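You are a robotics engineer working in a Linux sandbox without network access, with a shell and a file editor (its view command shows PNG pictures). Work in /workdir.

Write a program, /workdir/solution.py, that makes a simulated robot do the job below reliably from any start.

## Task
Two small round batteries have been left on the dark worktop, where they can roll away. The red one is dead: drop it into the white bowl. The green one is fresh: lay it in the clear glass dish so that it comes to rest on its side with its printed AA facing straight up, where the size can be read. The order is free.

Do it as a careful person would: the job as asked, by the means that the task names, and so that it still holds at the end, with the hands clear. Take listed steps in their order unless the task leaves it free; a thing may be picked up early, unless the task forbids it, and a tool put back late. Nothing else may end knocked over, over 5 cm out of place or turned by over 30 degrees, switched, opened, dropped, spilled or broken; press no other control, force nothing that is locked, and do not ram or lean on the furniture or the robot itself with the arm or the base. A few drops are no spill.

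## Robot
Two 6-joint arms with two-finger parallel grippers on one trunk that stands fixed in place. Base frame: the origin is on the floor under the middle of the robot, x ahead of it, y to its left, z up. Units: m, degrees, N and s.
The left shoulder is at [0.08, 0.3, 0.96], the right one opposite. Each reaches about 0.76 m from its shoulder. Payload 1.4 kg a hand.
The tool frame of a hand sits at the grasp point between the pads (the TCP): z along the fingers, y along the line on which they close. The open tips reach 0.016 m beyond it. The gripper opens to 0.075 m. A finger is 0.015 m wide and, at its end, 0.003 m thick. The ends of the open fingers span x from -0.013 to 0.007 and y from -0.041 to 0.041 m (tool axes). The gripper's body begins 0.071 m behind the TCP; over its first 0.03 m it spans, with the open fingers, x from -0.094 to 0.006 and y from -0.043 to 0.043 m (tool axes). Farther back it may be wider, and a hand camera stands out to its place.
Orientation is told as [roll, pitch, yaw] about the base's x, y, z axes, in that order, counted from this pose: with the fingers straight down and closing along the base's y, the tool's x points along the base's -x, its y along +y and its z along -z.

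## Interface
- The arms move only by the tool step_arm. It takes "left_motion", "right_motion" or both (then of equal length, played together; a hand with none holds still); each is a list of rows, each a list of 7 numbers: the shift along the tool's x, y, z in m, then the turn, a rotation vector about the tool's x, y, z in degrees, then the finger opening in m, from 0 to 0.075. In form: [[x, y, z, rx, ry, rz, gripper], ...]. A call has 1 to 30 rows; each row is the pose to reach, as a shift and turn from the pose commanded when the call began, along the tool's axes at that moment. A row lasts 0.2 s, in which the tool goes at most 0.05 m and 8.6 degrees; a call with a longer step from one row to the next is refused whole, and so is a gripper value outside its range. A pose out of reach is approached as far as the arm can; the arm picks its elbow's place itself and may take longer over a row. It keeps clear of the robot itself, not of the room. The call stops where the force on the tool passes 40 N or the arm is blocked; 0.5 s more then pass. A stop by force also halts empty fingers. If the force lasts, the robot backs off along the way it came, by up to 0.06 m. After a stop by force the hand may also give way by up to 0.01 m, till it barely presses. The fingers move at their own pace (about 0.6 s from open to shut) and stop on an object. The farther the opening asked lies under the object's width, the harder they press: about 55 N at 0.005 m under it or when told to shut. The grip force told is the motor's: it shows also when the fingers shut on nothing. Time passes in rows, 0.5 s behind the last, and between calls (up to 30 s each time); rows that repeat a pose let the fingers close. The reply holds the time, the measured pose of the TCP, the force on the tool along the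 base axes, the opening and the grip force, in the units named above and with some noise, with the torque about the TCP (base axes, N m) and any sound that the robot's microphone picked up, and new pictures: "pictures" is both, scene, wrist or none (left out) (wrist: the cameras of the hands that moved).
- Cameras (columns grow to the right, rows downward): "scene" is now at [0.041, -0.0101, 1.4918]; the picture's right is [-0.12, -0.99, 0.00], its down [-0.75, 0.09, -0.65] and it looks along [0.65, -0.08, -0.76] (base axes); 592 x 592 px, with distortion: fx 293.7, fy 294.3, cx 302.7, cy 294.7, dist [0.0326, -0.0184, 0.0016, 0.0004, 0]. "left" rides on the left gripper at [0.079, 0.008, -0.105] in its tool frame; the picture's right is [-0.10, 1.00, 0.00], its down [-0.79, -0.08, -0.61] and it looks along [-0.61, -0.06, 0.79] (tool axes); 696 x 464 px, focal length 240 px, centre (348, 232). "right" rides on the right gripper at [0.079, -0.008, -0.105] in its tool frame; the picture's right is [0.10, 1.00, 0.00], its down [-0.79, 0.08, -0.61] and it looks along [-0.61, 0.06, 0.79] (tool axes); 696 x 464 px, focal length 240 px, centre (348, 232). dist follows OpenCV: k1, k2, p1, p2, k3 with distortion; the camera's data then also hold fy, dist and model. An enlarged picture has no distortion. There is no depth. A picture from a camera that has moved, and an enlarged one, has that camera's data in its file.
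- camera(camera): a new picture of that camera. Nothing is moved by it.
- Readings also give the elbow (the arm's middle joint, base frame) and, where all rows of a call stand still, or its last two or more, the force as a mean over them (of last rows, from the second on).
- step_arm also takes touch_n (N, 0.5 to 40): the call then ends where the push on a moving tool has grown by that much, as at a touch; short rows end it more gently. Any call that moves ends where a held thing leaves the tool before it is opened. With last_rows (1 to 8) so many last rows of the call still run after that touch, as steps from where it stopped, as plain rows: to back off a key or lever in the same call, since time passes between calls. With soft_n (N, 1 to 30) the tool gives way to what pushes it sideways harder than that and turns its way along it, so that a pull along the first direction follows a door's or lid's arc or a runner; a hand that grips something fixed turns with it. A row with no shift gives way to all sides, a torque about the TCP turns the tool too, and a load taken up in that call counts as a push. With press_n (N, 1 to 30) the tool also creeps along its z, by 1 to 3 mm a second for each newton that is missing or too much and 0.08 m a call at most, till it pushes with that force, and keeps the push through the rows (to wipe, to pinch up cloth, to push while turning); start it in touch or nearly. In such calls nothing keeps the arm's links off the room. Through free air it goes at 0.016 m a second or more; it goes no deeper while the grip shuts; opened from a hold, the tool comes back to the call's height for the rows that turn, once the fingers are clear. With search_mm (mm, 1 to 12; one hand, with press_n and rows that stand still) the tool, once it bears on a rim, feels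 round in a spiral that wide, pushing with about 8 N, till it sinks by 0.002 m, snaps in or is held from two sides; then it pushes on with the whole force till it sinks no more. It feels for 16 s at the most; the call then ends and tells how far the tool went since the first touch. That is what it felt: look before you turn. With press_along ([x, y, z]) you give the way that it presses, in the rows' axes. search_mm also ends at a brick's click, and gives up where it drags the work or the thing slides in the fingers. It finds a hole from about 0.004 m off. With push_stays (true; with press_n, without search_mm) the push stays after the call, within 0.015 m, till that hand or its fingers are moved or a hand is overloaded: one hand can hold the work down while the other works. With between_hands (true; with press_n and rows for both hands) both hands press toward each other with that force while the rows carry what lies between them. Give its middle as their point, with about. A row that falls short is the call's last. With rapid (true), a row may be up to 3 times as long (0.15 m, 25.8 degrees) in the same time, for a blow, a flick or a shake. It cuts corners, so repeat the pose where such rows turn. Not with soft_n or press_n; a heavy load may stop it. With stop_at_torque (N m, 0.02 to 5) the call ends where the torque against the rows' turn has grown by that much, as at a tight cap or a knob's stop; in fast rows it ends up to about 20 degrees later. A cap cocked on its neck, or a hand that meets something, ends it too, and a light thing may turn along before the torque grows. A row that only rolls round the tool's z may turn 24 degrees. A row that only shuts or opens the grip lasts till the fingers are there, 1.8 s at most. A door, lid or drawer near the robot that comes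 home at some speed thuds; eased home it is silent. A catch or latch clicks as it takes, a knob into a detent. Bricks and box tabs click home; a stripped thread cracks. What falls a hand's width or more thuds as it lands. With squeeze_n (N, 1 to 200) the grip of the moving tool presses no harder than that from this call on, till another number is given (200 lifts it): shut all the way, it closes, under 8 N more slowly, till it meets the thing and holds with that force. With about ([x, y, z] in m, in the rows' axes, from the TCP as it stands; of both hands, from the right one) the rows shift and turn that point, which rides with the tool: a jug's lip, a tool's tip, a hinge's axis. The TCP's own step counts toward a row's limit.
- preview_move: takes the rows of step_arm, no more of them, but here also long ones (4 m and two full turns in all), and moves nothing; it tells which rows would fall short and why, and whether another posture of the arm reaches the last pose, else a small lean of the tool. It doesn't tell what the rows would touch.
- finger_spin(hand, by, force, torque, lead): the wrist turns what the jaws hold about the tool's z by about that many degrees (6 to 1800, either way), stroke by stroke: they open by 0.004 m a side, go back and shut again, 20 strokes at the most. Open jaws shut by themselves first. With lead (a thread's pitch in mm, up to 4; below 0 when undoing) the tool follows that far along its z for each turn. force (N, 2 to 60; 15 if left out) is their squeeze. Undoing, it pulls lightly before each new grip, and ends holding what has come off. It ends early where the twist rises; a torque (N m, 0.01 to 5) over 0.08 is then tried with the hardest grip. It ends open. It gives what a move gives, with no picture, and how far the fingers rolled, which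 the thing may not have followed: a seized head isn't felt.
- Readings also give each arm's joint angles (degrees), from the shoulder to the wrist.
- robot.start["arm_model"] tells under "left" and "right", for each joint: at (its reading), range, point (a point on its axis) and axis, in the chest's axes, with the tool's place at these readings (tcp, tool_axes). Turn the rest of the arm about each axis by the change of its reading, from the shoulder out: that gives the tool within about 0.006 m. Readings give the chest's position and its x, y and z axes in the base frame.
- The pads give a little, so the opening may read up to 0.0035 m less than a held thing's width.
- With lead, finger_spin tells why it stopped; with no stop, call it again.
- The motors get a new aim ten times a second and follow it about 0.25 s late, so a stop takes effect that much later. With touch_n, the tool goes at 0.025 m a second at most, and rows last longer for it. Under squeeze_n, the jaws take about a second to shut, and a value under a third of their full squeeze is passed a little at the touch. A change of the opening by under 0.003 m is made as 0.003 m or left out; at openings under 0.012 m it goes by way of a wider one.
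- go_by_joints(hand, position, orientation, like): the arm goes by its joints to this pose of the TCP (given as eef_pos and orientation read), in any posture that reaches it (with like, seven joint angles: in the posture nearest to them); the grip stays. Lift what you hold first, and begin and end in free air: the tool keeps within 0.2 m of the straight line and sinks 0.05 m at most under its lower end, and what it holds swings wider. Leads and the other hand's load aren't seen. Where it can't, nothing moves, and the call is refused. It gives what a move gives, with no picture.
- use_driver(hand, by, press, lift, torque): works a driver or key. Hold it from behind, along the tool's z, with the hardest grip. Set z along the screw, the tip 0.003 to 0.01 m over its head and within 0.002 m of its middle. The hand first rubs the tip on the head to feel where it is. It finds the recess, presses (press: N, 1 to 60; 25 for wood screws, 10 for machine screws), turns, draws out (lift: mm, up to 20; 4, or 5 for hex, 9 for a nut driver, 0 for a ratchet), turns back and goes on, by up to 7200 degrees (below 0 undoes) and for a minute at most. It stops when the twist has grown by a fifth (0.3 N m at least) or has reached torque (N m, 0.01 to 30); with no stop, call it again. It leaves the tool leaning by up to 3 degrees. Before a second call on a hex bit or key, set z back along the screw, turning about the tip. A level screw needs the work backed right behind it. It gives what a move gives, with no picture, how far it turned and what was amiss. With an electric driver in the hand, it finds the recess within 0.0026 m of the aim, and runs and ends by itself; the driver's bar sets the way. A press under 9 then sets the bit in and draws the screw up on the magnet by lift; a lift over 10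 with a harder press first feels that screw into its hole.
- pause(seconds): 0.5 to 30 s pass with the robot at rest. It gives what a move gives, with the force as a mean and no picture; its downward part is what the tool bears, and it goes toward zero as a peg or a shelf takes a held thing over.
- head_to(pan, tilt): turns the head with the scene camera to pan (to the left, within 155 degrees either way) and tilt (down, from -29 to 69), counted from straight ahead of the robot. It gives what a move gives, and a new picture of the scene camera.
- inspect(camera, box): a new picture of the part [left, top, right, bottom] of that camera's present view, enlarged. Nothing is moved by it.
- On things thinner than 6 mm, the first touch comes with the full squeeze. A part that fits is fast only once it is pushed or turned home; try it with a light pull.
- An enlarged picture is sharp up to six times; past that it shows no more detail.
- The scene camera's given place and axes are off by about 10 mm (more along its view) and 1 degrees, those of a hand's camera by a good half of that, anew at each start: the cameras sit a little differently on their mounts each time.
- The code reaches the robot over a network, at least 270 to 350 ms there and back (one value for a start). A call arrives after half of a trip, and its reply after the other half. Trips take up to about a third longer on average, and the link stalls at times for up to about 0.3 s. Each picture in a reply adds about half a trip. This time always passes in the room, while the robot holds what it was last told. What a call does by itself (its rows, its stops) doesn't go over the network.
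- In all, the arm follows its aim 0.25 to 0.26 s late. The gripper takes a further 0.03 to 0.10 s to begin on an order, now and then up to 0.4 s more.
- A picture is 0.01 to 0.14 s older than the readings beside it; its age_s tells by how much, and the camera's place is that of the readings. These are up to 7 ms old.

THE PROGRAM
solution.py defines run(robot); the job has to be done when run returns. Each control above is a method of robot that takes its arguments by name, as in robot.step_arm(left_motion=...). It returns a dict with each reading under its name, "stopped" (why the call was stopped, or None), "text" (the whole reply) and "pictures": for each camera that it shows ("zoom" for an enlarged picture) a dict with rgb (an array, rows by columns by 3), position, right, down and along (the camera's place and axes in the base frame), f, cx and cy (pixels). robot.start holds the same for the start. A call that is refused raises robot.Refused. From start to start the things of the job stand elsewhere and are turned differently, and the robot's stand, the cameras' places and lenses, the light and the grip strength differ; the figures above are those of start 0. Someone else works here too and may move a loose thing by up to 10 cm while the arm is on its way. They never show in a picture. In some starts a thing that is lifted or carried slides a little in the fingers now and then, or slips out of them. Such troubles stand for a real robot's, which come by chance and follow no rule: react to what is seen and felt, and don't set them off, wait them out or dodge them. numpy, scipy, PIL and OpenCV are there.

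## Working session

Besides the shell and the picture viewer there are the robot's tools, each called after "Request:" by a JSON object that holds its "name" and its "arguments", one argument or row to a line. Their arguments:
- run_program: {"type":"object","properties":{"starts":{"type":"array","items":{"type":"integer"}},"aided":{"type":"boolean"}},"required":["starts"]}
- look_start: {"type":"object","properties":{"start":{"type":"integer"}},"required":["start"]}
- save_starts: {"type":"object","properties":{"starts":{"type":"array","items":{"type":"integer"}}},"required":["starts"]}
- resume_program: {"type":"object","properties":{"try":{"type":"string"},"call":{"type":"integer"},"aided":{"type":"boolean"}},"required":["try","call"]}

Start 0 reads:
t: 0.0
left_eef_pos: [0.3067, 0.299, 0.8845]
left_orientation: [-0.4, -0.3, -0.3]
left_contact_force: [0.0, 0.2, -0.2]
left_torque: [0.0, -0.01, -0.01]
left_grip_width: 0.0751
left_grip_force: 0.0
left_joint angles: [0.0, 7.9, 0.0, 118.3, 53.5, 89.6, -0.3]
left_elbow: [0.1161, 0.2999, 1.221]
right_eef_pos: [0.3064, -0.2978, 0.8843]
right_orientation: [0.4, -0.2, 0.5]
right_contact_force: [0.1, -0.5, 0.1]
right_torque: [-0.02, 0.03, 0.01]
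right_grip_width: 0.0751
right_grip_force: 0.1
right_joint angles: [0.2, 8.0, 0.0, 118.3, 53.5, 89.6, -0.3]
right_elbow: [0.1171, -0.2999, 1.221]
chest position: [-0.0001, -0.0, 0.96]
chest axes: [[1.0, 0.0, 0.0], [0.0, 1.0, 0.0], [0.0, 0.0, 1.0]]
head pan, tilt: [-6.7, 49.1]
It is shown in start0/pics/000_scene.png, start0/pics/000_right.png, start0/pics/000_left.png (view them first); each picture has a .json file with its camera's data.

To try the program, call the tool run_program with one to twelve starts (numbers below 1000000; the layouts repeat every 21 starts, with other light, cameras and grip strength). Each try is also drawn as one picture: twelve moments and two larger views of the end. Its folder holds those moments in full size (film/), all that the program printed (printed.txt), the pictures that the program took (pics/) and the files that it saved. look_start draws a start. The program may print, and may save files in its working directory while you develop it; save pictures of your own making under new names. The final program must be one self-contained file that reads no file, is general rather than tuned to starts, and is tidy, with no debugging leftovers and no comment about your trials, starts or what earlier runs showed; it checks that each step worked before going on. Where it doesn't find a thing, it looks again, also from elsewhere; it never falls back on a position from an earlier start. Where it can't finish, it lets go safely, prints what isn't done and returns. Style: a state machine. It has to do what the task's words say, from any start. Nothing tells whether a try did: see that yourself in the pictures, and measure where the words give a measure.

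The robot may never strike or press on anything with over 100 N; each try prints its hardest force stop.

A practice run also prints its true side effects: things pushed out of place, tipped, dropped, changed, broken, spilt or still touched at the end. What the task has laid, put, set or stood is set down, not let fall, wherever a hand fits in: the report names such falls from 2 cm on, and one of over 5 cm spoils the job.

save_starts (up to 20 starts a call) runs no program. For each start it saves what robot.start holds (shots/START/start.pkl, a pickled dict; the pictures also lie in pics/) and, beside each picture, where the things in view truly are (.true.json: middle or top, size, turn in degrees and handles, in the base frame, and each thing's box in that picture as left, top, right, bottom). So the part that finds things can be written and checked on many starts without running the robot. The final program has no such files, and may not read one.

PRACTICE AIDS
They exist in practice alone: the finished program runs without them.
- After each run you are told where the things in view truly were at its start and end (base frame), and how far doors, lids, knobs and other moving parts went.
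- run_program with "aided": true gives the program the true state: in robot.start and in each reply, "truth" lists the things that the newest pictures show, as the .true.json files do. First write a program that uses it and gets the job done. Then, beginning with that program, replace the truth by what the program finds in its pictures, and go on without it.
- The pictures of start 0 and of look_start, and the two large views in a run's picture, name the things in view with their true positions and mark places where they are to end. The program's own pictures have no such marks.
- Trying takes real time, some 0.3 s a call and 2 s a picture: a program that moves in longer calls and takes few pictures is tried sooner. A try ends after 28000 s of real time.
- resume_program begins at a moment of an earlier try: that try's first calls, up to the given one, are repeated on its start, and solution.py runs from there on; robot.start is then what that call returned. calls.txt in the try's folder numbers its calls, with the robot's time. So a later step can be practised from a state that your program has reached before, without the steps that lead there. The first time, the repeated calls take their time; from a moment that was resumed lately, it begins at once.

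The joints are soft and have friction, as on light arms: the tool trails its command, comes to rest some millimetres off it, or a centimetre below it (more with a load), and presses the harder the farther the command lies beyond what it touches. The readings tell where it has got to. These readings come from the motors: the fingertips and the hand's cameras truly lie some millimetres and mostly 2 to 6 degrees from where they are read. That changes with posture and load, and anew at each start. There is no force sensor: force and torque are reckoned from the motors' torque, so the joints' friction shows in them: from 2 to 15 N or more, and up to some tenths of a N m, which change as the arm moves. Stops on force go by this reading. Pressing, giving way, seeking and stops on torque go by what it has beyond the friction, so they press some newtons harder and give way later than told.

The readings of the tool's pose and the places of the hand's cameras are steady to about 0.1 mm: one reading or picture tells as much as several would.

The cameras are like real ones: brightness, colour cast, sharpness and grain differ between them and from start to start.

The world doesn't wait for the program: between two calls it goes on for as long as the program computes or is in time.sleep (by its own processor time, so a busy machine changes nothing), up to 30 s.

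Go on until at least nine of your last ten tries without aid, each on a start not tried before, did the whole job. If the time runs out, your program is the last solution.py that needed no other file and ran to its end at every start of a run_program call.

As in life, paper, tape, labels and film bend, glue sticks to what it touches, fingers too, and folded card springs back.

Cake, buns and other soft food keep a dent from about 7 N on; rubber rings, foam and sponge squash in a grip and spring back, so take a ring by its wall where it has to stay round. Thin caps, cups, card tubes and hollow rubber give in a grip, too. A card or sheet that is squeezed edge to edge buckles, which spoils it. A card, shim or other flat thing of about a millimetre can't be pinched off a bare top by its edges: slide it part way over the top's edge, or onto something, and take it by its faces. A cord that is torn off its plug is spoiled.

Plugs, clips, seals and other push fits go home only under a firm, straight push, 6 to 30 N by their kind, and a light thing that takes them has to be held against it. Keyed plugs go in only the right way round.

```bash
cd /workdir; ls -laR . | head -50; cat start0/pics/*.json; nproc; free -g; python3 -c "import cv2,scipy,numpy,sys;print(cv2.__version__,scipy.__version__,numpy.__version__,sys.version)"
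```

```text
.:
total 16
drwxr-xr-x  4 agent agent 4096 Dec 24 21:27 .
drwxr-xr-x 22 root  root  4096 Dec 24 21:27 ..
drwxr-xr-x  2 agent agent 4096 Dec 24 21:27 pics
drwxr-xr-x  3 agent agent 4096 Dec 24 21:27 start0

./pics:
total 8
drwxr-xr-x 2 agent agent 4096 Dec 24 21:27 .
drwxr-xr-x 4 agent agent 4096 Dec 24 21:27 ..

./start0:
total 12
drwxr-xr-x 3 agent agent 4096 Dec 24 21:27 .
drwxr-xr-x 4 agent agent 4096 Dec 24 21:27 ..
drwxr-xr-x 2 agent agent 4096 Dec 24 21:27 pics

./start0/pics:
total 1308
drwxr-xr-x 2 agent agent   4096 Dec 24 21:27 .
drwxr-xr-x 3 agent agent   4096 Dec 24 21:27 ..
-rw-r--r-- 1 agent agent    197 Jan  1  1970 000_left.json
-rw-r--r-- 1 agent agent 365661 Jan  1  1970 000_left.png
-rw-r--r-- 1 agent agent    197 Jan  1  1970 000_right.json
-rw-r--r-- 1 agent agent 426744 Jan  1  1970 000_right.png
-rw-r--r-- 1 agent agent    277 Jan  1  1970 000_scene.json
-rw-r--r-- 1 agent agent 517338 Jan  1  1970 000_scene.png
{"position": [0.2282, 0.3079, 0.9879], "right": [0.102, 0.9948, -0.0071], "down": [0.7843, -0.076, 0.6156], "along": [0.6119, -0.0684, -0.788], "f": 240.4, "cx": 348.0, "cy": 232.0, "age_s": 0.042}{"position": [0.2274, -0.3076, 0.9889], "right": [-0.1073, 0.9942, 0.0067], "down": [0.7851, 0.0806, 0.6141], "along": [0.61, 0.0712, -0.7891], "f": 240.4, "cx": 348.0, "cy": 232.0, "age_s": 0.015}{"position": [0.041, -0.0101, 1.4918], "right": [-0.1159, -0.9933, 0.0], "down": [-0.7512, 0.0877, -0.6542], "along": [0.6498, -0.0758, -0.7563], "f": 293.7, "cx": 302.7, "cy": 294.7, "fy": 294.3, "dist": [0.0326, -0.0184, 0.0016, 0.0004, 0], "model": "radial", "age_s": 0.039}2
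               total        used        free      shared  buff/cache   available
Mem:               3           0           3           0           0           3
Swap:              0           0           0
4.12.0 1.16.1 2.3.5 3.13.15 (main, Aug  5 2026, 12:25:43) [GCC 15.3.0]
```

View /workdir/start0/pics/000_scene.png

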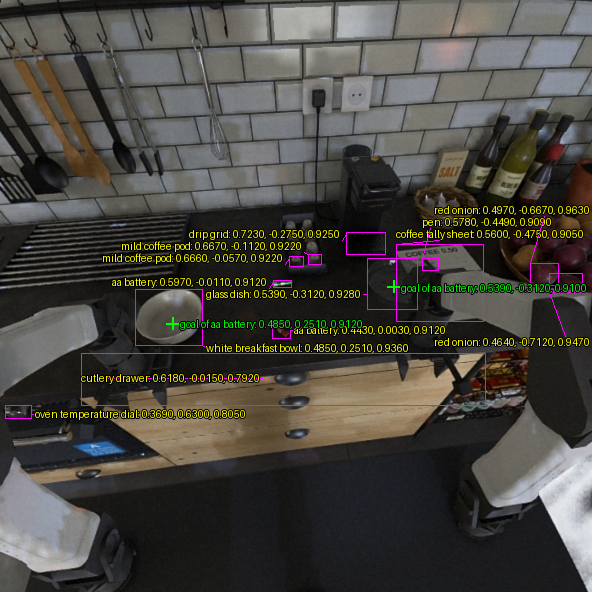

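View /workdir/start0/pics/000_right.png

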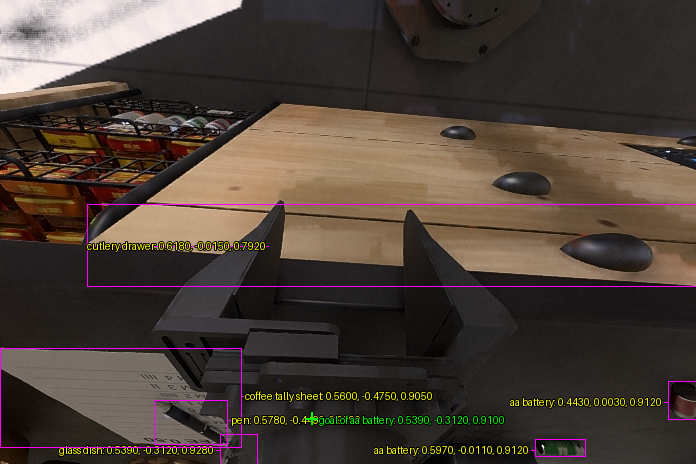

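View /workdir/start0/pics/000_left.png

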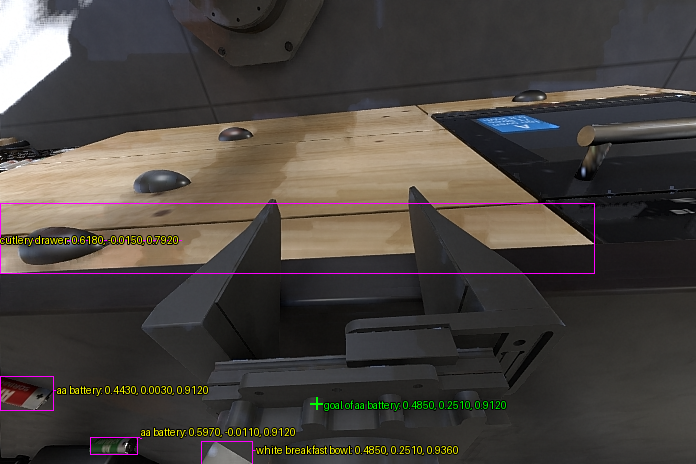

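Request:
{"name": "save_starts", "arguments": {
  "starts": [0,1,2,3,4,5,6,7,8,9,10,11,12,13,14,15,16,17,18,19]
}}

```text
shots/0: start.pkl, pics/000_scene.true.json, pics/000_right.true.json, pics/000_left.true.json
shots/1: start.pkl, pics/000_scene.true.json, pics/000_right.true.json, pics/000_left.true.json
shots/2: start.pkl, pics/000_scene.true.json, pics/000_right.true.json, pics/000_left.true.json
shots/3: start.pkl, pics/000_scene.true.json, pics/000_right.true.json, pics/000_left.true.json
shots/4: start.pkl, pics/000_scene.true.json, pics/000_right.true.json, pics/000_left.true.json
shots/5: start.pkl, pics/000_scene.true.json, pics/000_right.true.json, pics/000_left.true.json
shots/6: start.pkl, pics/000_scene.true.json, pics/000_right.true.json, pics/000_left.true.json
shots/7: start.pkl, pics/000_scene.true.json, pics/000_right.true.json, pics/000_left.true.json
shots/8: start.pkl, pics/000_scene.true.json, pics/000_right.true.json, pics/000_left.true.json
shots/9: start.pkl, pics/000_scene.true.json, pics/000_right.true.json, pics/000_left.true.json
shots/10: start.pkl, pics/000_scene.true.json, pics/000_right.true.json, pics/000_left.true.json
shots/11: start.pkl, pics/000_scene.true.json, pics/000_right.true.json, pics/000_left.true.json
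shots/12: start.pkl, pics/000_scene.true.json, pics/000_right.true.json, pics/000_left.true.json
shots/13: start.pkl, pics/000_scene.true.json, pics/000_right.true.json, pics/000_left.true.json
shots/14: start.pkl, pics/000_scene.true.json, pics/000_right.true.json, pics/000_left.true.json
shots/15: start.pkl, pics/000_scene.true.json, pics/000_right.true.json, pics/000_left.true.json
shots/16: start.pkl, pics/000_scene.true.json, pics/000_right.true.json, pics/000_left.true.json
shots/17: start.pkl, pics/000_scene.true.json, pics/000_right.true.json, pics/000_left.true.json
shots/18: start.pkl, pics/000_scene.true.json, pics/000_right.true.json, pics/000_left.true.json
shots/19: start.pkl, pics/000_scene.true.json, pics/000_right.true.json, pics/000_left.true.json
```

Request:
{"name": "save_starts", "arguments": {
  "starts": [20]
}}

```text
shots/20: start.pkl, pics/000_scene.true.json, pics/000_right.true.json, pics/000_left.true.json
```

```bash
cd /workdir; ls -R shots/0; cat shots/0/pics/000_scene.true.json; python3 -c "
import pickle
s=pickle.load(open('shots/0/start.pkl','rb'))
for k,v in s.items():
    if k=='pictures':
        for c,p in v.items(): print(c,{a:(b if a!='rgb' else b.shape) for a,b in p.items()})
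    else: print(k,repr(v))
"
```

```text
shots/0:
pics
start.pkl

shots/0/pics:
000_left.json
000_left.png
000_left.true.json
000_right.json
000_right.png
000_right.true.json
000_scene.json
000_scene.png
000_scene.true.json
{"time_s": 0.0, "things": [{"name": "aa battery", "centre": [0.597, -0.011, 0.912], "size": [0.05, 0.014, 0.015], "yaw": -85.0, "tilt": 0, "foot_top_z": [0.905, 0.919], "box": [273, 280, 291, 287]}, {"name": "glass dish", "top": [0.539, -0.312, 0.91], "size": [0.091, 0.091], "yaw": 112.0}, {"name": "aa battery", "centre": [0.443, 0.003, 0.912], "size": [0.05, 0.014, 0.015], "yaw": -140.0, "tilt": 0, "foot_top_z": [0.905, 0.919], "box": [272, 322, 290, 338]}, {"name": "bowl", "top": [0.485, 0.251, 0.912], "size": [0.061, 0.061], "yaw": -5.0}, {"name": "white breakfast bowl", "centre": [0.485, 0.251, 0.936], "size": [0.144, 0.14, 0.063], "yaw": -5.0, "tilt": 0, "foot_top_z": [0.905, 0.968], "box": [135, 289, 202, 345]}, {"name": "glass dish", "centre": [0.539, -0.312, 0.928], "size": [0.164, 0.156, 0.046], "yaw": 112.0, "tilt": 0, "foot_top_z": [0.905, 0.951], "box": [367, 258, 417, 309]}, {"name": "coffee tally sheet", "centre": [0.56, -0.475, 0.905], "corners": [[0.429, -0.585, 0.905], [0.699, -0.575, 0.905], [0.691, -0.365, 0.906], [0.421, -0.375, 0.905]], "top_z": 0.906, "own_corners": [[0.421, -0.375, 0.905], [0.429, -0.585, 0.905], [0.699, -0.575, 0.905], [0.691, -0.365, 0.906]], "lies_open": 1.0, "box": [396, 244, 483, 321]}, {"name": "pen", "centre": [0.578, -0.449, 0.909], "size": [0.142, 0.012, 0.01], "yaw": -165.0, "tilt": 56, "foot_top_z": [0.901, 0.917], "box": [422, 258, 438, 270]}, {"name": "oven temperature dial", "centre": [0.369, 0.63, 0.805], "handles": [[0.366, 0.63, 0.805]], "moves": "turns", "axis": [1.0, 0.0, 0.0], "pivot": [0.38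, 0.63, 0.805], "now": -0.0, "shut_open": [0.0, 260.0], "box": [5, 405, 31, 418]}, {"name": "mild coffee pod", "centre": [0.667, -0.112, 0.922], "size": [0.039, 0.039, 0.026], "yaw": 176.0, "tilt": 0, "foot_top_z": [0.909, 0.935], "box": [308, 254, 321, 264]}, {"name": "drip grid", "centre": [0.723, -0.275, 0.925], "size": [0.1, 0.085, 0.004], "yaw": -90.0, "tilt": 0, "foot_top_z": [0.923, 0.927], "box": [346, 232, 385, 254]}, {"name": "red onion", "centre": [0.497, -0.667, 0.963], "size": [0.057, 0.057, 0.053], "yaw": -50.0, "tilt": 47, "foot_top_z": [0.916, 1.01], "box": [530, 263, 558, 285]}, {"name": "cutlery drawer", "centre": [0.618, -0.015, 0.792], "handles": [[0.357, -0.015, 0.801]], "moves": "slides", "axis": [-1.0, 0.0, 0.0], "now": 0.0, "shut_open": [0.0, 0.44], "box": [81, 353, 485, 405]}, {"name": "mild coffee pod", "centre": [0.666, -0.057, 0.922], "size": [0.039, 0.039, 0.026], "yaw": 178.0, "tilt": 0, "foot_top_z": [0.909, 0.935], "box": [289, 256, 303, 266]}, {"name": "red onion", "centre": [0.464, -0.712, 0.947], "size": [0.063, 0.063, 0.058], "yaw": 155.0, "tilt": 40, "foot_top_z": [0.898, 0.996], "box": [549, 273, 582, 292]}]}stopped None
text 't: 0.0\nleft_eef_pos: [0.3067, 0.299, 0.8845]\nleft_orientation: [-0.4, -0.3, -0.3]\nleft_contact_force: [0.0, 0.2, -0.2]\nleft_torque: [0.0, -0.01, -0.01]\nleft_grip_width: 0.0751\nleft_grip_force: 0.0\nleft_joint angles: [0.0, 7.9, 0.0, 118.3, 53.5, 89.6, -0.3]\nleft_elbow: [0.1161, 0.2999, 1.221]\nright_eef_pos: [0.3064, -0.2978, 0.8843]\nright_orientation: [0.4, -0.2, 0.5]\nright_contact_force: [0.1, -0.5, 0.1]\nright_torque: [-0.02, 0.03, 0.01]\nright_grip_width: 0.0751\nright_grip_force: 0.1\nright_joint angles: [0.2, 8.0, 0.0, 118.3, 53.5, 89.6, -0.3]\nright_elbow: [0.1171, -0.2999, 1.221]\nchest position: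 [-0.0001, -0.0, 0.96]\nchest axes: [[1.0, 0.0, 0.0], [0.0, 1.0, 0.0], [0.0, 0.0, 1.0]]\nhead pan, tilt: [-6.7, 49.1]'
t 0.0
left_eef_pos [0.3067, 0.299, 0.8845]
left_orientation [-0.4, -0.3, -0.3]
left_contact_force [0.0, 0.2, -0.2]
left_torque [0.0, -0.01, -0.01]
left_grip_width 0.0751
left_grip_force 0.0
left_joint angles [0.0, 7.9, 0.0, 118.3, 53.5, 89.6, -0.3]
left_elbow [0.1161, 0.2999, 1.221]
right_eef_pos [0.3064, -0.2978, 0.8843]
right_orientation [0.4, -0.2, 0.5]
right_contact_force [0.1, -0.5, 0.1]
right_torque [-0.02, 0.03, 0.01]
right_grip_width 0.0751
right_grip_force 0.1
right_joint angles [0.2, 8.0, 0.0, 118.3, 53.5, 89.6, -0.3]
right_elbow [0.1171, -0.2999, 1.221]
chest position [-0.0001, -0.0, 0.96]
chest axes [[1.0, 0.0, 0.0], [0.0, 1.0, 0.0], [0.0, 0.0, 1.0]]
head pan, tilt [-6.7, 49.1]
scene {'position': array([ 0.041 , -0.0101,  1.4918]), 'right': array([-0.1159, -0.9933,  0.    ]), 'down': array([-0.7512,  0.0877, -0.6542]), 'along': array([ 0.6498, -0.0758, -0.7563]), 'f': 293.7, 'cx': 302.7, 'cy': 294.7, 'fy': 294.3, 'dist': array([ 0.0326, -0.0184,  0.0016,  0.0004,  0.    ]), 'model': 'radial', 'age_s': 0.039, 'rgb': (592, 592, 3)}
right {'position': array([ 0.2274, -0.3076,  0.9889]), 'right': array([-0.1073,  0.9942,  0.0067]), 'down': array([0.7851, 0.0806, 0.6141]), 'along': array([ 0.61  ,  0.0712, -0.7891]), 'f': 240.4, 'cx': 348.0, 'cy': 232.0, 'age_s': 0.015, 'rgb': (464, 696, 3)}
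left {'position': array([0.2282, 0.3079, 0.9879]), 'right': array([ 0.102 ,  0.9948, -0.0071]), 'down': array([ 0.7843, -0.076 ,  0.6156]), 'along': array([ 0.6119, -0.0684, -0.788 ]), 'f': 240.4, 'cx': 348.0, 'cy': 232.0, 'age_s': 0.042, 'rgb': (464, 696, 3)}
arm_model {'left': {'at': [0.02, 7.93, 0.0, 118.27, 53.5, 89.59, -0.27], 'range': [[-148.0, 173.0], [-88.0, 118.0], [0.0, 0.0], [2.0, 175.0], [-88.0, 88.0], [2.0, 178.0], [-118.0, 118.0]], 'point': [[0.06, 0.3, -0.0409], [0.08, 0.3, 0.0], [0.08, 0.3, 0.0], [0.1164, 0.3, 0.2615], [0.3496, 0.2999, 0.1652], [0.3894, 0.2999, 0.0914], [0.3501, 0.2996, 0.0559]], 'axis': [[0.0, 0.0, -1.0], [0.0004, 1.0, 0.0], [0.0, 0.0, 0.0], [0.0004, 1.0, 0.0], [0.0004, 1.0, 0.0], [1.0, -0.0004, 0.0052], [-0.0052, 0.0071, 1.0]], 'slides': [False, False, False, False, False, False, False], 'tcp': [0.3068, 0.2989, -0.0753], 'tool_axes': [[-1.0, 0.0051, -0.0052], [0.0051, 1.0, -0.0071], [0.0052, -0.0071, -1.0]]}, 'right': {'at': [0.24, 7.96, 0.0, 118.34, 53.51, 89.59, -0.29], 'range': [[-148.0, 173.0], [-88.0, 118.0], [0.0, 0.0], [2.0, 175.0], [-88.0, 88.0], [2.0, 178.0], [-118.0, 118.0]], 'point': [[0.06, -0.3, -0.0409], [0.08, -0.2999, 0.0], [0.08, -0.2999, 0.0], [0.1166, -0.2997, 0.2615], [0.3495, -0.2987, 0.1648], [0.3893, -0.2986, 0.0909], [0.3499, -0.2985, 0.0555]], 'axis': [[0.0, 0.0, 1.0], [-0.0043, 1.0, 0.0], [0.0, 0.0, 0.0], [-0.0043, 1.0, 0.0], [-0.0043, 1.0, 0.0], [-1.0, -0.0043, -0.0032], [0.0032, 0.0072, -1.0]], 'slides': [False, False, False, False, False, False, False], 'tcp': [0.3063, -0.298, -0.0757], 'tool_axes': [[-1.0, -0.0094, -0.0033], [-0.0094, 0.9999, 0.0072], [0.0032, 0.0072, -1.0]]}}
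```

```bash
cd /workdir; python3 -c "
import json,pickle
for i in range(21):
    t=json.load(open(f'shots/{i}/pics/000_scene.true.json'))['things']
    s=pickle.load(open(f'shots/{i}/start.pkl','rb'))
    print(i,s['left_eef_pos'],s['right_eef_pos'],s['head pan, tilt'],s['chest position'],s['pictures']['scene']['position'], s['pictures']['scene']['f'])
    for o in t:
        if o['name'] in('aa battery','glass dish','white breakfast bowl','bowl'):
            print('    ',o['name'],o.get('centre',o.get('top')),o['size'],o['yaw'],o.get('foot_top_z'))
    print('     others:',sorted(set(o['name'] for o in t if o['name'] not in('aa battery','glass dish','white breakfast bowl','bowl'))))
"
python3 -c "
import cv2,numpy as np
ims=[cv2.imread(f'/workdir/shots/{i}/pics/000_scene.png') for i in range(21)]
for k in range(0,21,6):
    g=ims[k:k+6]
    while len(g)<6: g.append(np.zeros_like(ims[0]))
    cv2.imwrite(f'/workdir/pics/m{k//6}.png',np.vstack([np.hstack(g[:3]),np.hstack(g[3:])]))
"
```

```text
0 [0.3067, 0.299, 0.8845] [0.3064, -0.2978, 0.8843] [-6.7, 49.1] [-0.0001, -0.0, 0.96] [ 0.041  -0.0101  1.4918] 293.7
     aa battery [0.597, -0.011, 0.912] [0.05, 0.014, 0.015] -85.0 [0.905, 0.919]
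     glass dish [0.539, -0.312, 0.91] [0.091, 0.091] 112.0 None
     aa battery [0.443, 0.003, 0.912] [0.05, 0.014, 0.015] -140.0 [0.905, 0.919]
     bowl [0.485, 0.251, 0.912] [0.061, 0.061] -5.0 None
     white breakfast bowl [0.485, 0.251, 0.936] [0.144, 0.14, 0.063] -5.0 [0.905, 0.968]
     glass dish [0.539, -0.312, 0.928] [0.164, 0.156, 0.046] 112.0 [0.905, 0.951]
     others: ['coffee tally sheet', 'cutlery drawer', 'drip grid', 'mild coffee pod', 'oven temperature dial', 'pen', 'red onion']
1 [0.2933, 0.3748, 0.8848] [0.3053, -0.2987, 0.8842] [-10.2, 57.7] [-0.0001, 0.0, 0.96] [ 0.0301 -0.0137  1.4795] 291.6
     aa battery [0.506, -0.115, 0.912] [0.05, 0.014, 0.015] -100.0 [0.905, 0.919]
     glass dish [0.487, -0.312, 0.91] [0.091, 0.091] -150.0 None
     aa battery [0.572, -0.066, 0.912] [0.05, 0.014, 0.015] 132.0 [0.905, 0.919]
     bowl [0.446, 0.198, 0.912] [0.061, 0.061] 147.0 None
     glass dish [0.487, -0.312, 0.928] [0.164, 0.156, 0.046] -150.0 [0.905, 0.951]
     white breakfast bowl [0.446, 0.198, 0.936] [0.144, 0.14, 0.063] 147.0 [0.905, 0.968]
     others: ['coffee tally sheet', 'cutlery drawer', 'drip grid', 'long coffee pod', 'mild coffee pod', 'oven temperature dial', 'pen']
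2 [0.308, 0.3005, 0.8848] [0.3062, -0.2982, 0.8843] [-2.1, 46.3] [0.0, 0.0001, 0.9599] [ 0.0446 -0.0034  1.4962] 313.8
     aa battery [0.412, 0.035, 0.912] [0.05, 0.014, 0.015] -164.0 [0.905, 0.919]
     glass dish [0.479, -0.196, 0.91] [0.091, 0.091] 81.0 None
     aa battery [0.469, 0.132, 0.912] [0.05, 0.014, 0.015] 50.0 [0.905, 0.919]
     bowl [0.629, 0.217, 0.912] [0.061, 0.061] -96.0 None
     glass dish [0.479, -0.196, 0.928] [0.164, 0.156, 0.046] 81.0 [0.905, 0.951]
     white breakfast bowl [0.629, 0.217, 0.936] [0.144, 0.14, 0.063] -96.0 [0.905, 0.968]
     others: ['coffee tally sheet', 'cutlery drawer', 'drip grid', 'mild coffee pod', 'pen', 'red onion', 'snack bar', 'yellow onion']
3 [0.3074, 0.2978, 0.8852] [0.3067, -0.2981, 0.8842] [10.0, 52.3] [-0.0, -0.0001, 0.96] [0.0368 0.0146 1.4872] 265.6
     aa battery [0.439, 0.058, 0.912] [0.05, 0.014, 0.015] 58.0 [0.905, 0.919]
     glass dish [0.486, -0.189, 0.91] [0.091, 0.091] 147.0 None
     aa battery [0.603, 0.15, 0.912] [0.05, 0.014, 0.015] -36.0 [0.905, 0.919]
     bowl [0.516, 0.284, 0.912] [0.061, 0.061] 140.0 None
     glass dish [0.486, -0.189, 0.928] [0.164, 0.156, 0.046] 147.0 [0.905, 0.951]
     white breakfast bowl [0.516, 0.284, 0.936] [0.144, 0.14, 0.063] 140.0 [0.905, 0.968]
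     others: ['coffee tally sheet', 'cutlery drawer', 'drip grid', 'mild coffee pod', 'pen', 'red onion', 'snack bar', 'yellow onion']
4 [0.3052, 0.3021, 0.8842] [0.2928, -0.3779, 0.8847] [-9.7, 44.0] [0.0002, -0.0, 0.9598] [ 0.0456 -0.0156  1.5   ] 274.4
     aa battery [0.506, -0.014, 0.912] [0.05, 0.014, 0.015] -177.0 [0.905, 0.919]
     glass dish [0.434, -0.17, 0.91] [0.091, 0.091] -90.0 None
     aa battery [0.449, 0.086, 0.912] [0.05, 0.014, 0.015] -165.0 [0.905, 0.919]
     bowl [0.598, 0.124, 0.912] [0.061, 0.061] -84.0 None
     glass dish [0.434, -0.17, 0.928] [0.164, 0.156, 0.046] -90.0 [0.905, 0.951]
     white breakfast bowl [0.598, 0.124, 0.936] [0.144, 0.14, 0.063] -84.0 [0.905, 0.968]
     others: ['coffee tally sheet', 'oven temperature dial', 'pen', 'red onion', 'snack bar', 'yellow onion']
5 [0.311, 0.3001, 1.0317] [0.2361, -0.4626, 1.0342] [2.6, 49.1] [0.0, 0.0002, 0.9599] [0.0416 0.004  1.492 ] 283.0
     aa battery [0.52, 0.069, 0.912] [0.05, 0.014, 0.015] 97.0 [0.905, 0.919]
     glass dish [0.391, -0.175, 0.91] [0.091, 0.091] 136.0 None
     aa battery [0.427, 0.06, 0.912] [0.05, 0.014, 0.015] -165.0 [0.905, 0.919]
     bowl [0.357, 0.184, 0.912] [0.061, 0.061] -3.0 None
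     white breakfast bowl [0.357, 0.184, 0.936] [0.144, 0.14, 0.063] -3.0 [0.905, 0.968]
     glass dish [0.391, -0.175, 0.928] [0.164, 0.156, 0.046] 136.0 [0.905, 0.951]
     others: ['coffee tally sheet', 'pen', 'red onion', 'yellow onion']
6 [0.3081, 0.3005, 1.0327] [0.2375, -0.4606, 1.0336] [-8.6, 53.1] [0.0, 0.0, 0.96] [ 0.0361 -0.0124  1.4859] 297.3
     aa battery [0.474, -0.017, 0.912] [0.05, 0.014, 0.015] 111.0 [0.905, 0.919]
     glass dish [0.425, -0.242, 0.91] [0.091, 0.091] -66.0 None
     aa battery [0.576, 0.039, 0.912] [0.05, 0.014, 0.015] -120.0 [0.905, 0.919]
     bowl [0.468, 0.178, 0.912] [0.061, 0.061] -60.0 None
     white breakfast bowl [0.468, 0.178, 0.936] [0.144, 0.14, 0.063] -60.0 [0.905, 0.968]
     glass dish [0.425, -0.242, 0.928] [0.164, 0.156, 0.046] -66.0 [0.905, 0.951]
     others: ['coffee tally sheet', 'pen', 'red onion', 'yellow onion']
7 [0.2994, 0.2439, 0.885] [0.3065, -0.3023, 0.8843] [10.6, 46.9] [-0.0001, 0.0001, 0.96] [0.0425 0.0166 1.4954] 256.5
     aa battery [0.443, 0.059, 0.912] [0.05, 0.014, 0.015] -74.0 [0.905, 0.919]
     glass dish [0.449, -0.135, 0.91] [0.091, 0.091] 30.0 None
     aa battery [0.553, 0.098, 0.912] [0.05, 0.014, 0.015] -38.0 [0.905, 0.919]
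     bowl [0.467, 0.279, 0.912] [0.061, 0.061] 97.0 None
     white breakfast bowl [0.467, 0.279, 0.936] [0.144, 0.14, 0.063] 97.0 [0.905, 0.968]
     glass dish [0.449, -0.135, 0.928] [0.164, 0.156, 0.046] 30.0 [0.905, 0.951]
     others: ['coffee tally sheet', 'cutlery drawer', 'drip grid', 'mild coffee pod', 'pen', 'red onion', 'snack bar', 'yellow onion']
8 [0.3062, 0.3023, 1.0333] [0.2364, -0.4623, 1.0343] [-3.2, 57.6] [-0.0001, -0.0001, 0.96] [ 0.0313 -0.0043  1.4796] 292.2
     aa battery [0.545, 0.012, 0.912] [0.05, 0.014, 0.015] 155.0 [0.905, 0.919]
     glass dish [0.431, -0.216, 0.91] [0.091, 0.091] -25.0 None
     aa battery [0.471, -0.004, 0.912] [0.05, 0.014, 0.015] 130.0 [0.905, 0.919]
     bowl [0.391, 0.125, 0.912] [0.061, 0.061] 96.0 None
     white breakfast bowl [0.391, 0.125, 0.936] [0.144, 0.14, 0.063] 96.0 [0.905, 0.968]
     glass dish [0.431, -0.216, 0.928] [0.164, 0.156, 0.046] -25.0 [0.905, 0.951]
     others: ['coffee tally sheet', 'oven temperature dial', 'pen', 'red onion', 'yellow onion']
9 [0.3062, 0.3022, 0.8843] [0.2977, -0.2461, 0.8841] [-7.6, 43.9] [-0.0001, -0.0002, 0.96] [ 0.0462 -0.0122  1.5   ] 308.8
     aa battery [0.463, 0.005, 0.912] [0.05, 0.014, 0.015] -35.0 [0.905, 0.919]
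     glass dish [0.483, -0.25, 0.91] [0.091, 0.091] 150.0 None
     aa battery [0.586, -0.009, 0.912] [0.05, 0.014, 0.015] 119.0 [0.905, 0.919]
     bowl [0.483, 0.195, 0.912] [0.061, 0.061] 145.0 None
     glass dish [0.483, -0.25, 0.928] [0.164, 0.156, 0.046] 150.0 [0.905, 0.951]
     white breakfast bowl [0.483, 0.195, 0.936] [0.144, 0.14, 0.063] 145.0 [0.905, 0.968]
     others: ['coffee tally sheet', 'cutlery drawer', 'drip grid', 'long coffee pod', 'mild coffee pod', 'oven temperature dial', 'pen']
10 [0.306, 0.3024, 1.0333] [0.237, -0.4637, 1.035] [-1.2, 52.8] [-0.0, 0.0, 0.9601] [ 0.0375 -0.0017  1.4864] 287.7
     aa battery [0.508, 0.073, 0.912] [0.05, 0.014, 0.015] -75.0 [0.905, 0.919]
     glass dish [0.4, -0.182, 0.91] [0.091, 0.091] 41.0 None
     aa battery [0.363, 0.184, 0.912] [0.05, 0.014, 0.015] 178.0 [0.905, 0.919]
     bowl [0.484, 0.265, 0.912] [0.061, 0.061] 82.0 None
     white breakfast bowl [0.484, 0.265, 0.936] [0.144, 0.14, 0.063] 82.0 [0.905, 0.968]
     glass dish [0.4, -0.182, 0.928] [0.164, 0.156, 0.046] 41.0 [0.905, 0.951]
     others: ['coffee tally sheet', 'pen', 'red onion', 'yellow onion']
11 [0.3062, 0.3025, 1.0325] [0.238, -0.4611, 1.0337] [-0.2, 47.2] [0.0001, 0.0002, 0.9599] [ 4.380e-02 -4.000e-04  1.495e+00] 289.3
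     aa battery [0.521, 0.112, 0.912] [0.05, 0.014, 0.015] 157.0 [0.905, 0.919]
     glass dish [0.383, -0.165, 0.91] [0.091, 0.091] -161.0 None
     aa battery [0.545, 0.17, 0.912] [0.05, 0.014, 0.015] -49.0 [0.905, 0.919]
     bowl [0.372, 0.228, 0.912] [0.061, 0.061] 150.0 None
     white breakfast bowl [0.372, 0.228, 0.936] [0.144, 0.14, 0.063] 150.0 [0.905, 0.968]
     glass dish [0.383, -0.165, 0.928] [0.164, 0.156, 0.046] -161.0 [0.905, 0.951]
     others: ['coffee tally sheet', 'pen', 'red onion', 'yellow onion']
12 [0.3031, 0.3019, 1.0331] [0.2375, -0.4624, 1.0346] [-8.6, 39.2] [-0.0, -0.0, 0.96] [ 0.0502 -0.0145  1.508 ] 256.5
     aa battery [0.469, 0.098, 0.912] [0.05, 0.014, 0.015] 15.0 [0.905, 0.919]
     glass dish [0.488, -0.306, 0.91] [0.091, 0.091] -58.0 None
     aa battery [0.476, -0.018, 0.912] [0.05, 0.014, 0.015] -145.0 [0.905, 0.919]
     bowl [0.47, 0.221, 0.912] [0.061, 0.061] 28.0 None
     white breakfast bowl [0.47, 0.221, 0.936] [0.144, 0.14, 0.063] 28.0 [0.905, 0.968]
     glass dish [0.488, -0.306, 0.928] [0.164, 0.156, 0.046] -58.0 [0.905, 0.951]
     others: ['coffee tally sheet', 'pen', 'red onion', 'yellow onion']
13 [0.3034, 0.3024, 1.0333] [0.2368, -0.4631, 1.0349] [1.7, 46.6] [-0.0001, -0.0, 0.96] [0.0443 0.0027 1.4958] 259.8
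     aa battery [0.561, 0.032, 0.912] [0.05, 0.014, 0.015] -107.0 [0.905, 0.919]
     glass dish [0.381, -0.219, 0.91] [0.091, 0.091] 135.0 None
     aa battery [0.514, -0.022, 0.912] [0.05, 0.014, 0.015] -20.0 [0.905, 0.919]
     bowl [0.435, 0.271, 0.912] [0.061, 0.061] -33.0 None
     white breakfast bowl [0.435, 0.271, 0.936] [0.144, 0.14, 0.063] -33.0 [0.905, 0.968]
     glass dish [0.381, -0.219, 0.928] [0.164, 0.156, 0.046] 135.0 [0.905, 0.951]
     others: ['coffee tally sheet', 'pen', 'red onion', 'yellow onion']
14 [0.3975, 0.2986, 0.8864] [0.3984, -0.3028, 0.8852] [-7.2, 50.8] [-0.0001, 0.0, 0.9599] [ 0.0391 -0.0108  1.4894] 311.9
     aa battery [0.517, -0.068, 0.912] [0.05, 0.014, 0.015] -45.0 [0.905, 0.919]
     glass dish [0.602, -0.292, 0.91] [0.091, 0.091] -7.0 None
     aa battery [0.588, -0.081, 0.912] [0.05, 0.014, 0.015] 18.0 [0.905, 0.919]
     bowl [0.572, 0.135, 0.912] [0.061, 0.061] -82.0 None
     glass dish [0.602, -0.292, 0.928] [0.164, 0.156, 0.046] -7.0 [0.905, 0.951]
     white breakfast bowl [0.572, 0.135, 0.936] [0.144, 0.14, 0.063] -82.0 [0.905, 0.968]
     others: ['coffee tally sheet', 'cutlery drawer', 'drip grid', 'long coffee pod', 'mild coffee pod', 'oven temperature dial', 'pen']
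15 [0.3059, 0.2998, 0.8848] [0.3974, -0.2971, 0.8846] [1.8, 38.1] [-0.0, -0.0001, 0.9601] [0.0521 0.003  1.5097] 307.8
     aa battery [0.563, -0.008, 0.912] [0.05, 0.014, 0.015] -83.0 [0.905, 0.919]
     glass dish [0.635, -0.268, 0.91] [0.091, 0.091] -22.0 None
     aa battery [0.501, 0.075, 0.912] [0.05, 0.014, 0.015] 142.0 [0.905, 0.919]
     bowl [0.539, 0.29, 0.912] [0.061, 0.061] -139.0 None
     white breakfast bowl [0.539, 0.29, 0.936] [0.144, 0.14, 0.063] -139.0 [0.905, 0.968]
     glass dish [0.635, -0.268, 0.928] [0.164, 0.156, 0.046] -22.0 [0.905, 0.951]
     others: ['coffee tally sheet', 'cutlery drawer', 'drip grid', 'mild coffee pod', 'oven temperature dial', 'pen', 'red onion']
16 [0.3063, 0.3005, 0.8849] [0.2902, -0.3746, 0.8842] [-2.2, 58.1] [-0.0001, -0.0002, 0.96] [ 0.0308 -0.0029  1.479 ] 270.0
     aa battery [0.472, 0.042, 0.912] [0.05, 0.014, 0.015] 75.0 [0.905, 0.919]
     glass dish [0.435, -0.188, 0.91] [0.091, 0.091] 122.0 None
     aa battery [0.539, 0.082, 0.912] [0.05, 0.014, 0.015] -51.0 [0.905, 0.919]
     bowl [0.545, 0.287, 0.912] [0.061, 0.061] -41.0 None
     glass dish [0.435, -0.188, 0.928] [0.164, 0.156, 0.046] 122.0 [0.905, 0.951]
     white breakfast bowl [0.545, 0.287, 0.936] [0.144, 0.14, 0.063] -41.0 [0.905, 0.968]
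     others: ['coffee tally sheet', 'oven temperature dial', 'pen', 'red onion', 'snack bar', 'yellow onion']
17 [0.307, 0.2987, 0.8865] [0.3088, -0.2987, 0.8857] [-4.7, 46.2] [0.0001, -0.0, 0.9599] [ 0.0445 -0.0075  1.4965] 316.1
     aa battery [0.439, 0.028, 0.912] [0.05, 0.014, 0.015] 15.0 [0.905, 0.919]
     glass dish [0.545, -0.272, 0.91] [0.091, 0.091] 78.0 None
     aa battery [0.484, -0.034, 0.912] [0.05, 0.014, 0.015] -164.0 [0.905, 0.919]
     bowl [0.503, 0.21, 0.912] [0.061, 0.061] -10.0 None
     white breakfast bowl [0.503, 0.21, 0.936] [0.144, 0.14, 0.063] -10.0 [0.905, 0.968]
     glass dish [0.545, -0.272, 0.928] [0.164, 0.156, 0.046] 78.0 [0.905, 0.951]
     others: ['coffee tally sheet', 'cutlery drawer', 'drip grid', 'mild coffee pod', 'oven temperature dial', 'pen', 'red onion']
18 [0.3059, 0.2979, 0.8845] [0.3071, -0.2999, 0.8842] [-2.7, 51.2] [0.0, 0.0001, 0.96] [ 0.0393 -0.0041  1.4887] 295.7
     aa battery [0.48, -0.027, 0.912] [0.05, 0.014, 0.015] 83.0 [0.905, 0.919]
     glass dish [0.549, -0.277, 0.91] [0.091, 0.091] -21.0 None
     aa battery [0.519, 0.071, 0.912] [0.05, 0.014, 0.015] -131.0 [0.905, 0.919]
     bowl [0.539, 0.203, 0.912] [0.061, 0.061] 159.0 None
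     glass dish [0.549, -0.277, 0.928] [0.164, 0.156, 0.046] -21.0 [0.905, 0.951]
     white breakfast bowl [0.539, 0.203, 0.936] [0.144, 0.14, 0.063] 159.0 [0.905, 0.968]
     others: ['coffee tally sheet', 'cutlery drawer', 'drip grid', 'mild coffee pod', 'oven temperature dial', 'pen', 'red onion']
19 [0.3062, 0.302, 0.8851] [0.2937, -0.3789, 0.8847] [-1.1, 53.8] [0.0, -0.0001, 0.96] [ 0.0362 -0.0016  1.4849] 269.2
     aa battery [0.429, 0.061, 0.912] [0.05, 0.014, 0.015] 172.0 [0.905, 0.919]
     glass dish [0.467, -0.208, 0.91] [0.091, 0.091] 120.0 None
     aa battery [0.567, 0.18, 0.912] [0.05, 0.014, 0.015] 101.0 [0.905, 0.919]
     bowl [0.48, 0.318, 0.912] [0.061, 0.061] 108.0 None
     white breakfast bowl [0.48, 0.318, 0.936] [0.144, 0.14, 0.063] 108.0 [0.905, 0.968]
     glass dish [0.467, -0.208, 0.928] [0.164, 0.156, 0.046] 120.0 [0.905, 0.951]
     others: ['coffee tally sheet', 'oven temperature dial', 'pen', 'red onion', 'snack bar', 'yellow onion']
20 [0.3068, 0.2991, 0.8846] [0.2932, -0.3782, 0.8846] [-0.9, 56.6] [0.0, 0.0, 0.9599] [ 3.260e-02 -1.200e-03  1.481e+00] 270.8
     aa battery [0.583, -0.062, 0.912] [0.05, 0.014, 0.015] -151.0 [0.905, 0.919]
     glass dish [0.439, -0.204, 0.91] [0.091, 0.091] 113.0 None
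     aa battery [0.515, -0.019, 0.912] [0.05, 0.014, 0.015] -45.0 [0.905, 0.919]
     bowl [0.537, 0.242, 0.912] [0.061, 0.061] -25.0 None
     glass dish [0.439, -0.204, 0.928] [0.164, 0.156, 0.046] 113.0 [0.905, 0.951]
     white breakfast bowl [0.537, 0.242, 0.936] [0.144, 0.14, 0.063] -25.0 [0.905, 0.968]
     others: ['coffee tally sheet', 'drip grid', 'mild coffee pod', 'oven temperature dial', 'pen', 'red onion', 'yellow onion']
```

View /workdir/pics/m0.png

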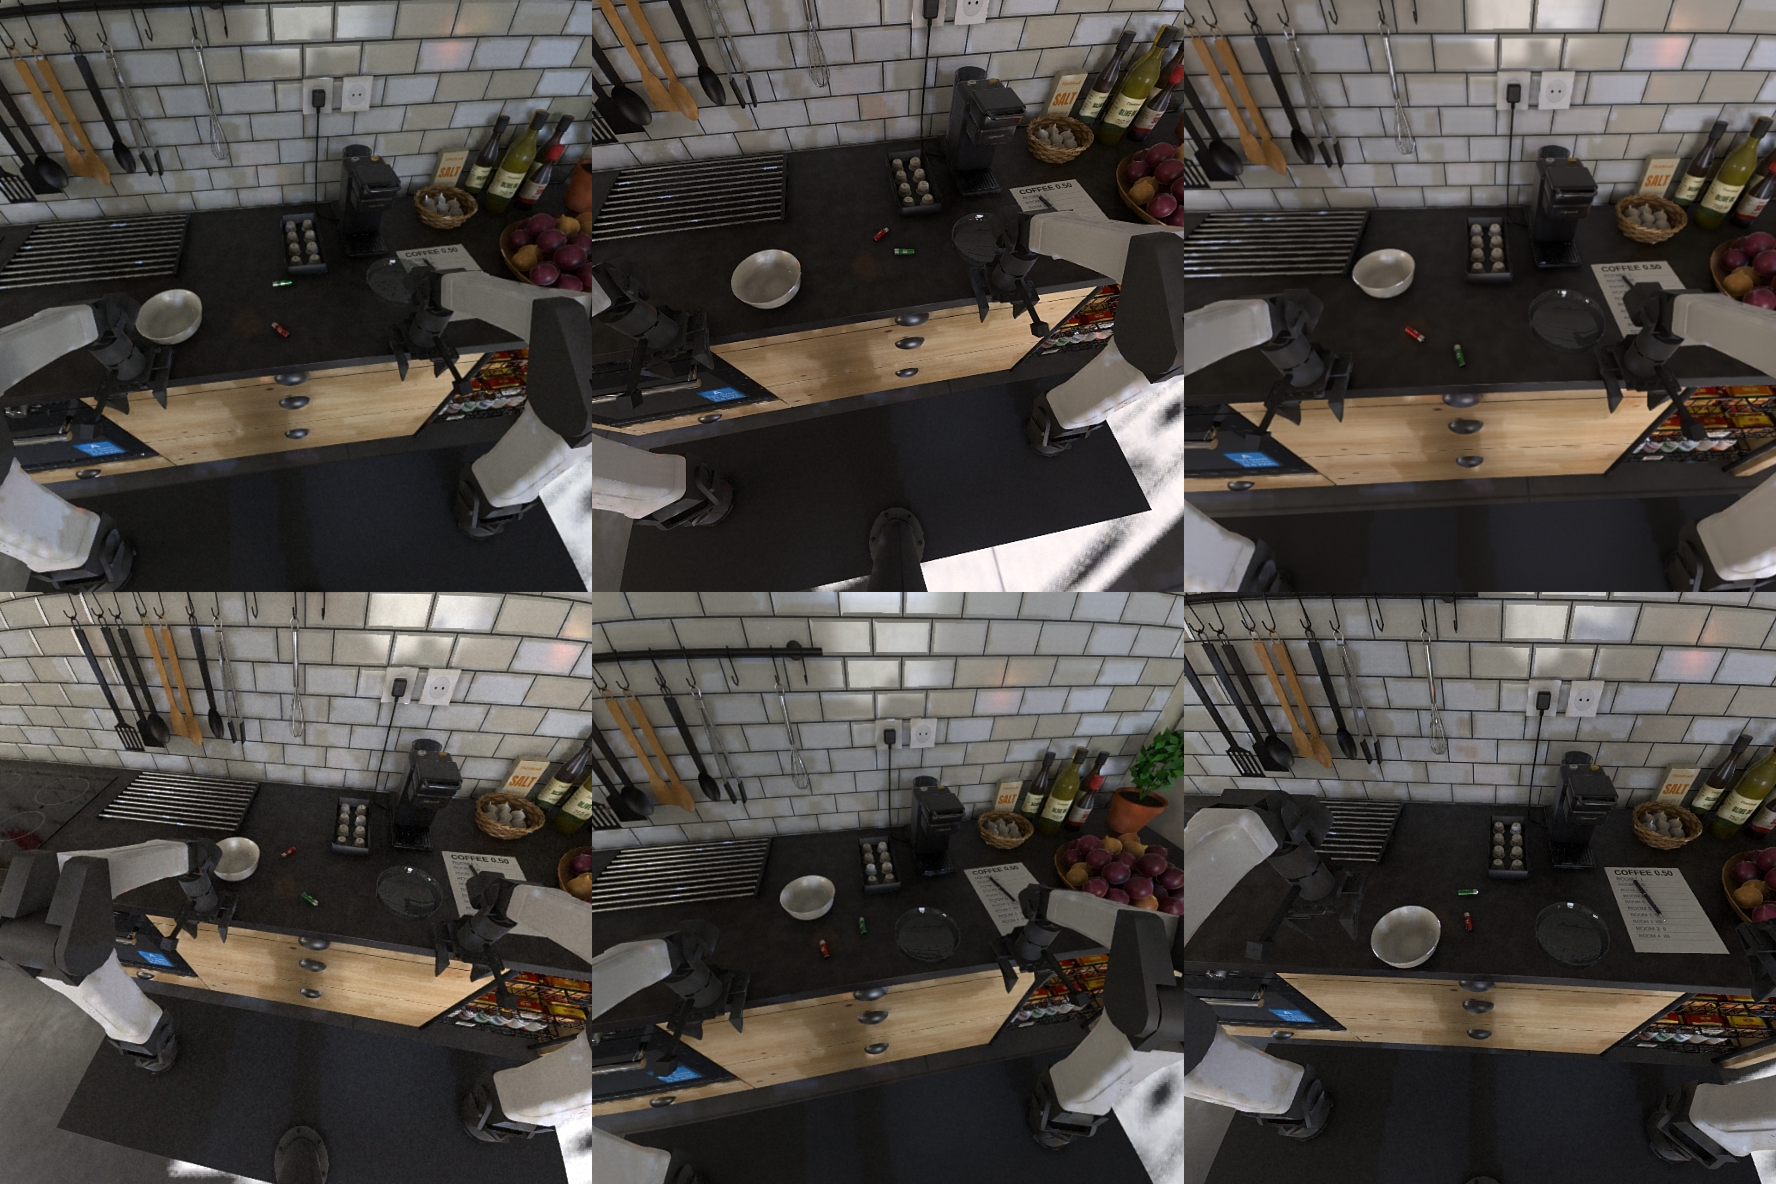

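```bash
mkdir -p /workdir/dev; cd /workdir; cat > dev/lib0.py <<'EOF'
import numpy as np, cv2, pickle, time
from scipy.spatial.transform import Rotation as Rot
DOWN=np.diag([-1.,1.,-1.])
def rot_of(rpy): return Rot.from_euler('xyz',rpy,degrees=True).as_matrix()@DOWN
def rpy_of(R): return Rot.from_matrix(R@DOWN.T).as_euler('xyz',degrees=True)
class B:
    def __init__(s,robot):
        s.r=robot; s.last=dict(robot.start); s.grip={'left':0.075,'right':0.075}; s.n=0
    def pose(s,h): return np.array(s.last[h+'_eef_pos']),rot_of(s.last[h+'_orientation'])
    def call(s,name,**k):
        o=getattr(s.r,name)(**k); s.last.update(o); return o
    def rows(s,h,p,R,grip=None,v=0.04,w=7.5):
        p0,R0=s.pose(h); d=R0.T@(np.array(p)-p0); rv=Rot.from_matrix(R0.T@R).as_rotvec(degrees=True)
        n=int(max(1,np.ceil(np.linalg.norm(d)/v),np.ceil(np.linalg.norm(rv)/w)))
        if grip is not None: s.grip[h]=grip
        return [[*map(float,d*k/n),*map(float,rv*k/n),s.grip[h]] for k in range(1,n+1)]
    def move(s,h,p,R,grip=None,v=0.04,w=7.5,hold=1,**k):
        r=s.rows(h,p,R,grip,v,w); r+= [r[-1]]*hold
        o=s.call('step_arm',**{h+'_motion':r[:30]},**k)
        p1,R1=s.pose(h)
        print(h,'t',o['t'],'err',np.round((p1-p)*1000,1),np.round(Rot.from_matrix(R1@R.T).as_rotvec(degrees=True),1),'F',o[h+'_contact_force'],'w',o[h+'_grip_width'],o[h+'_grip_force'],'q',o[h+'_joint angles'],o['stopped'])
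        return o
    def save(s,o,tag):
        pickle.dump({k:v for k,v in o.items()},open(f'{s.n:03d}_{tag}.pkl','wb')); s.n+=1
def project(c,P):
    d=np.array(P)-c['position']; z=d@c['along']
    x,y=d@c['right']/z,d@c['down']/z
    if 'dist' in c:
        k1,k2,p1,p2,k3=c['dist']; r2=x*x+y*y; g=1+k1*r2+k2*r2*r2+k3*r2**3
        x,y=x*g+2*p1*x*y+p2*(r2+2*x*x),y*g+p1*(r2+2*y*y)+2*p2*x*y
    return np.array([c['cx']+c['f']*x,c['cy']+c.get('fy',c['f'])*y])
EOF
cat dev/lib0.py > solution.py; cat >> solution.py <<'EOF'
def run(robot):
    b=B(robot)
    T=robot.start['truth']
    print(type(T), str(T)[:600])
    things=T['things'] if isinstance(T,dict) and 'things' in T else T
    bats=[t for t in things if t['name']=='aa battery']
    print(bats)
    for h in('left','right'):
        p,R=b.pose(h); b.move(h,[p[0],p[1],1.08],R)
    o=b.call('camera',camera='scene'); print(o['text']); print(o.keys())
    c=o['pictures']['scene']
    for t in bats:
        u,v=project(c,t['centre'])
        o=b.call('inspect',camera='scene',box=[int(u-50),int(v-50),int(u+50),int(v+50)]); b.save(o,'zoom')
        print({k:(v if k!='rgb' else v.shape) for k,v in o['pictures']['zoom'].items()})
    for t in bats:
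        P=np.array(t['centre']); yaw=(t['yaw']+90+90-30)%180-90+30
        R=rot_of([0,0,yaw])
        b.move('right',P+[0,0,0.15],R)
        o=b.move('right',P+[0,0,0.15],R,pictures='wrist'); b.save(o,'w')
        o=b.move('right',P+[0,0,0.05],R,pictures='wrist'); b.save(o,'w')
        u,v=project(o['pictures']['right'],P)
        o=b.call('inspect',camera='right',box=[int(u-90),int(v-60),int(u+90),int(v+60)]); b.save(o,'zoom')
        print({k:(v if k!='rgb' else v.shape) for k,v in o['pictures']['zoom'].items()})
        print(o['text'])
        b.move('right',P+[0,0,0.15],R)
EOF
```

```text
(no output)
```

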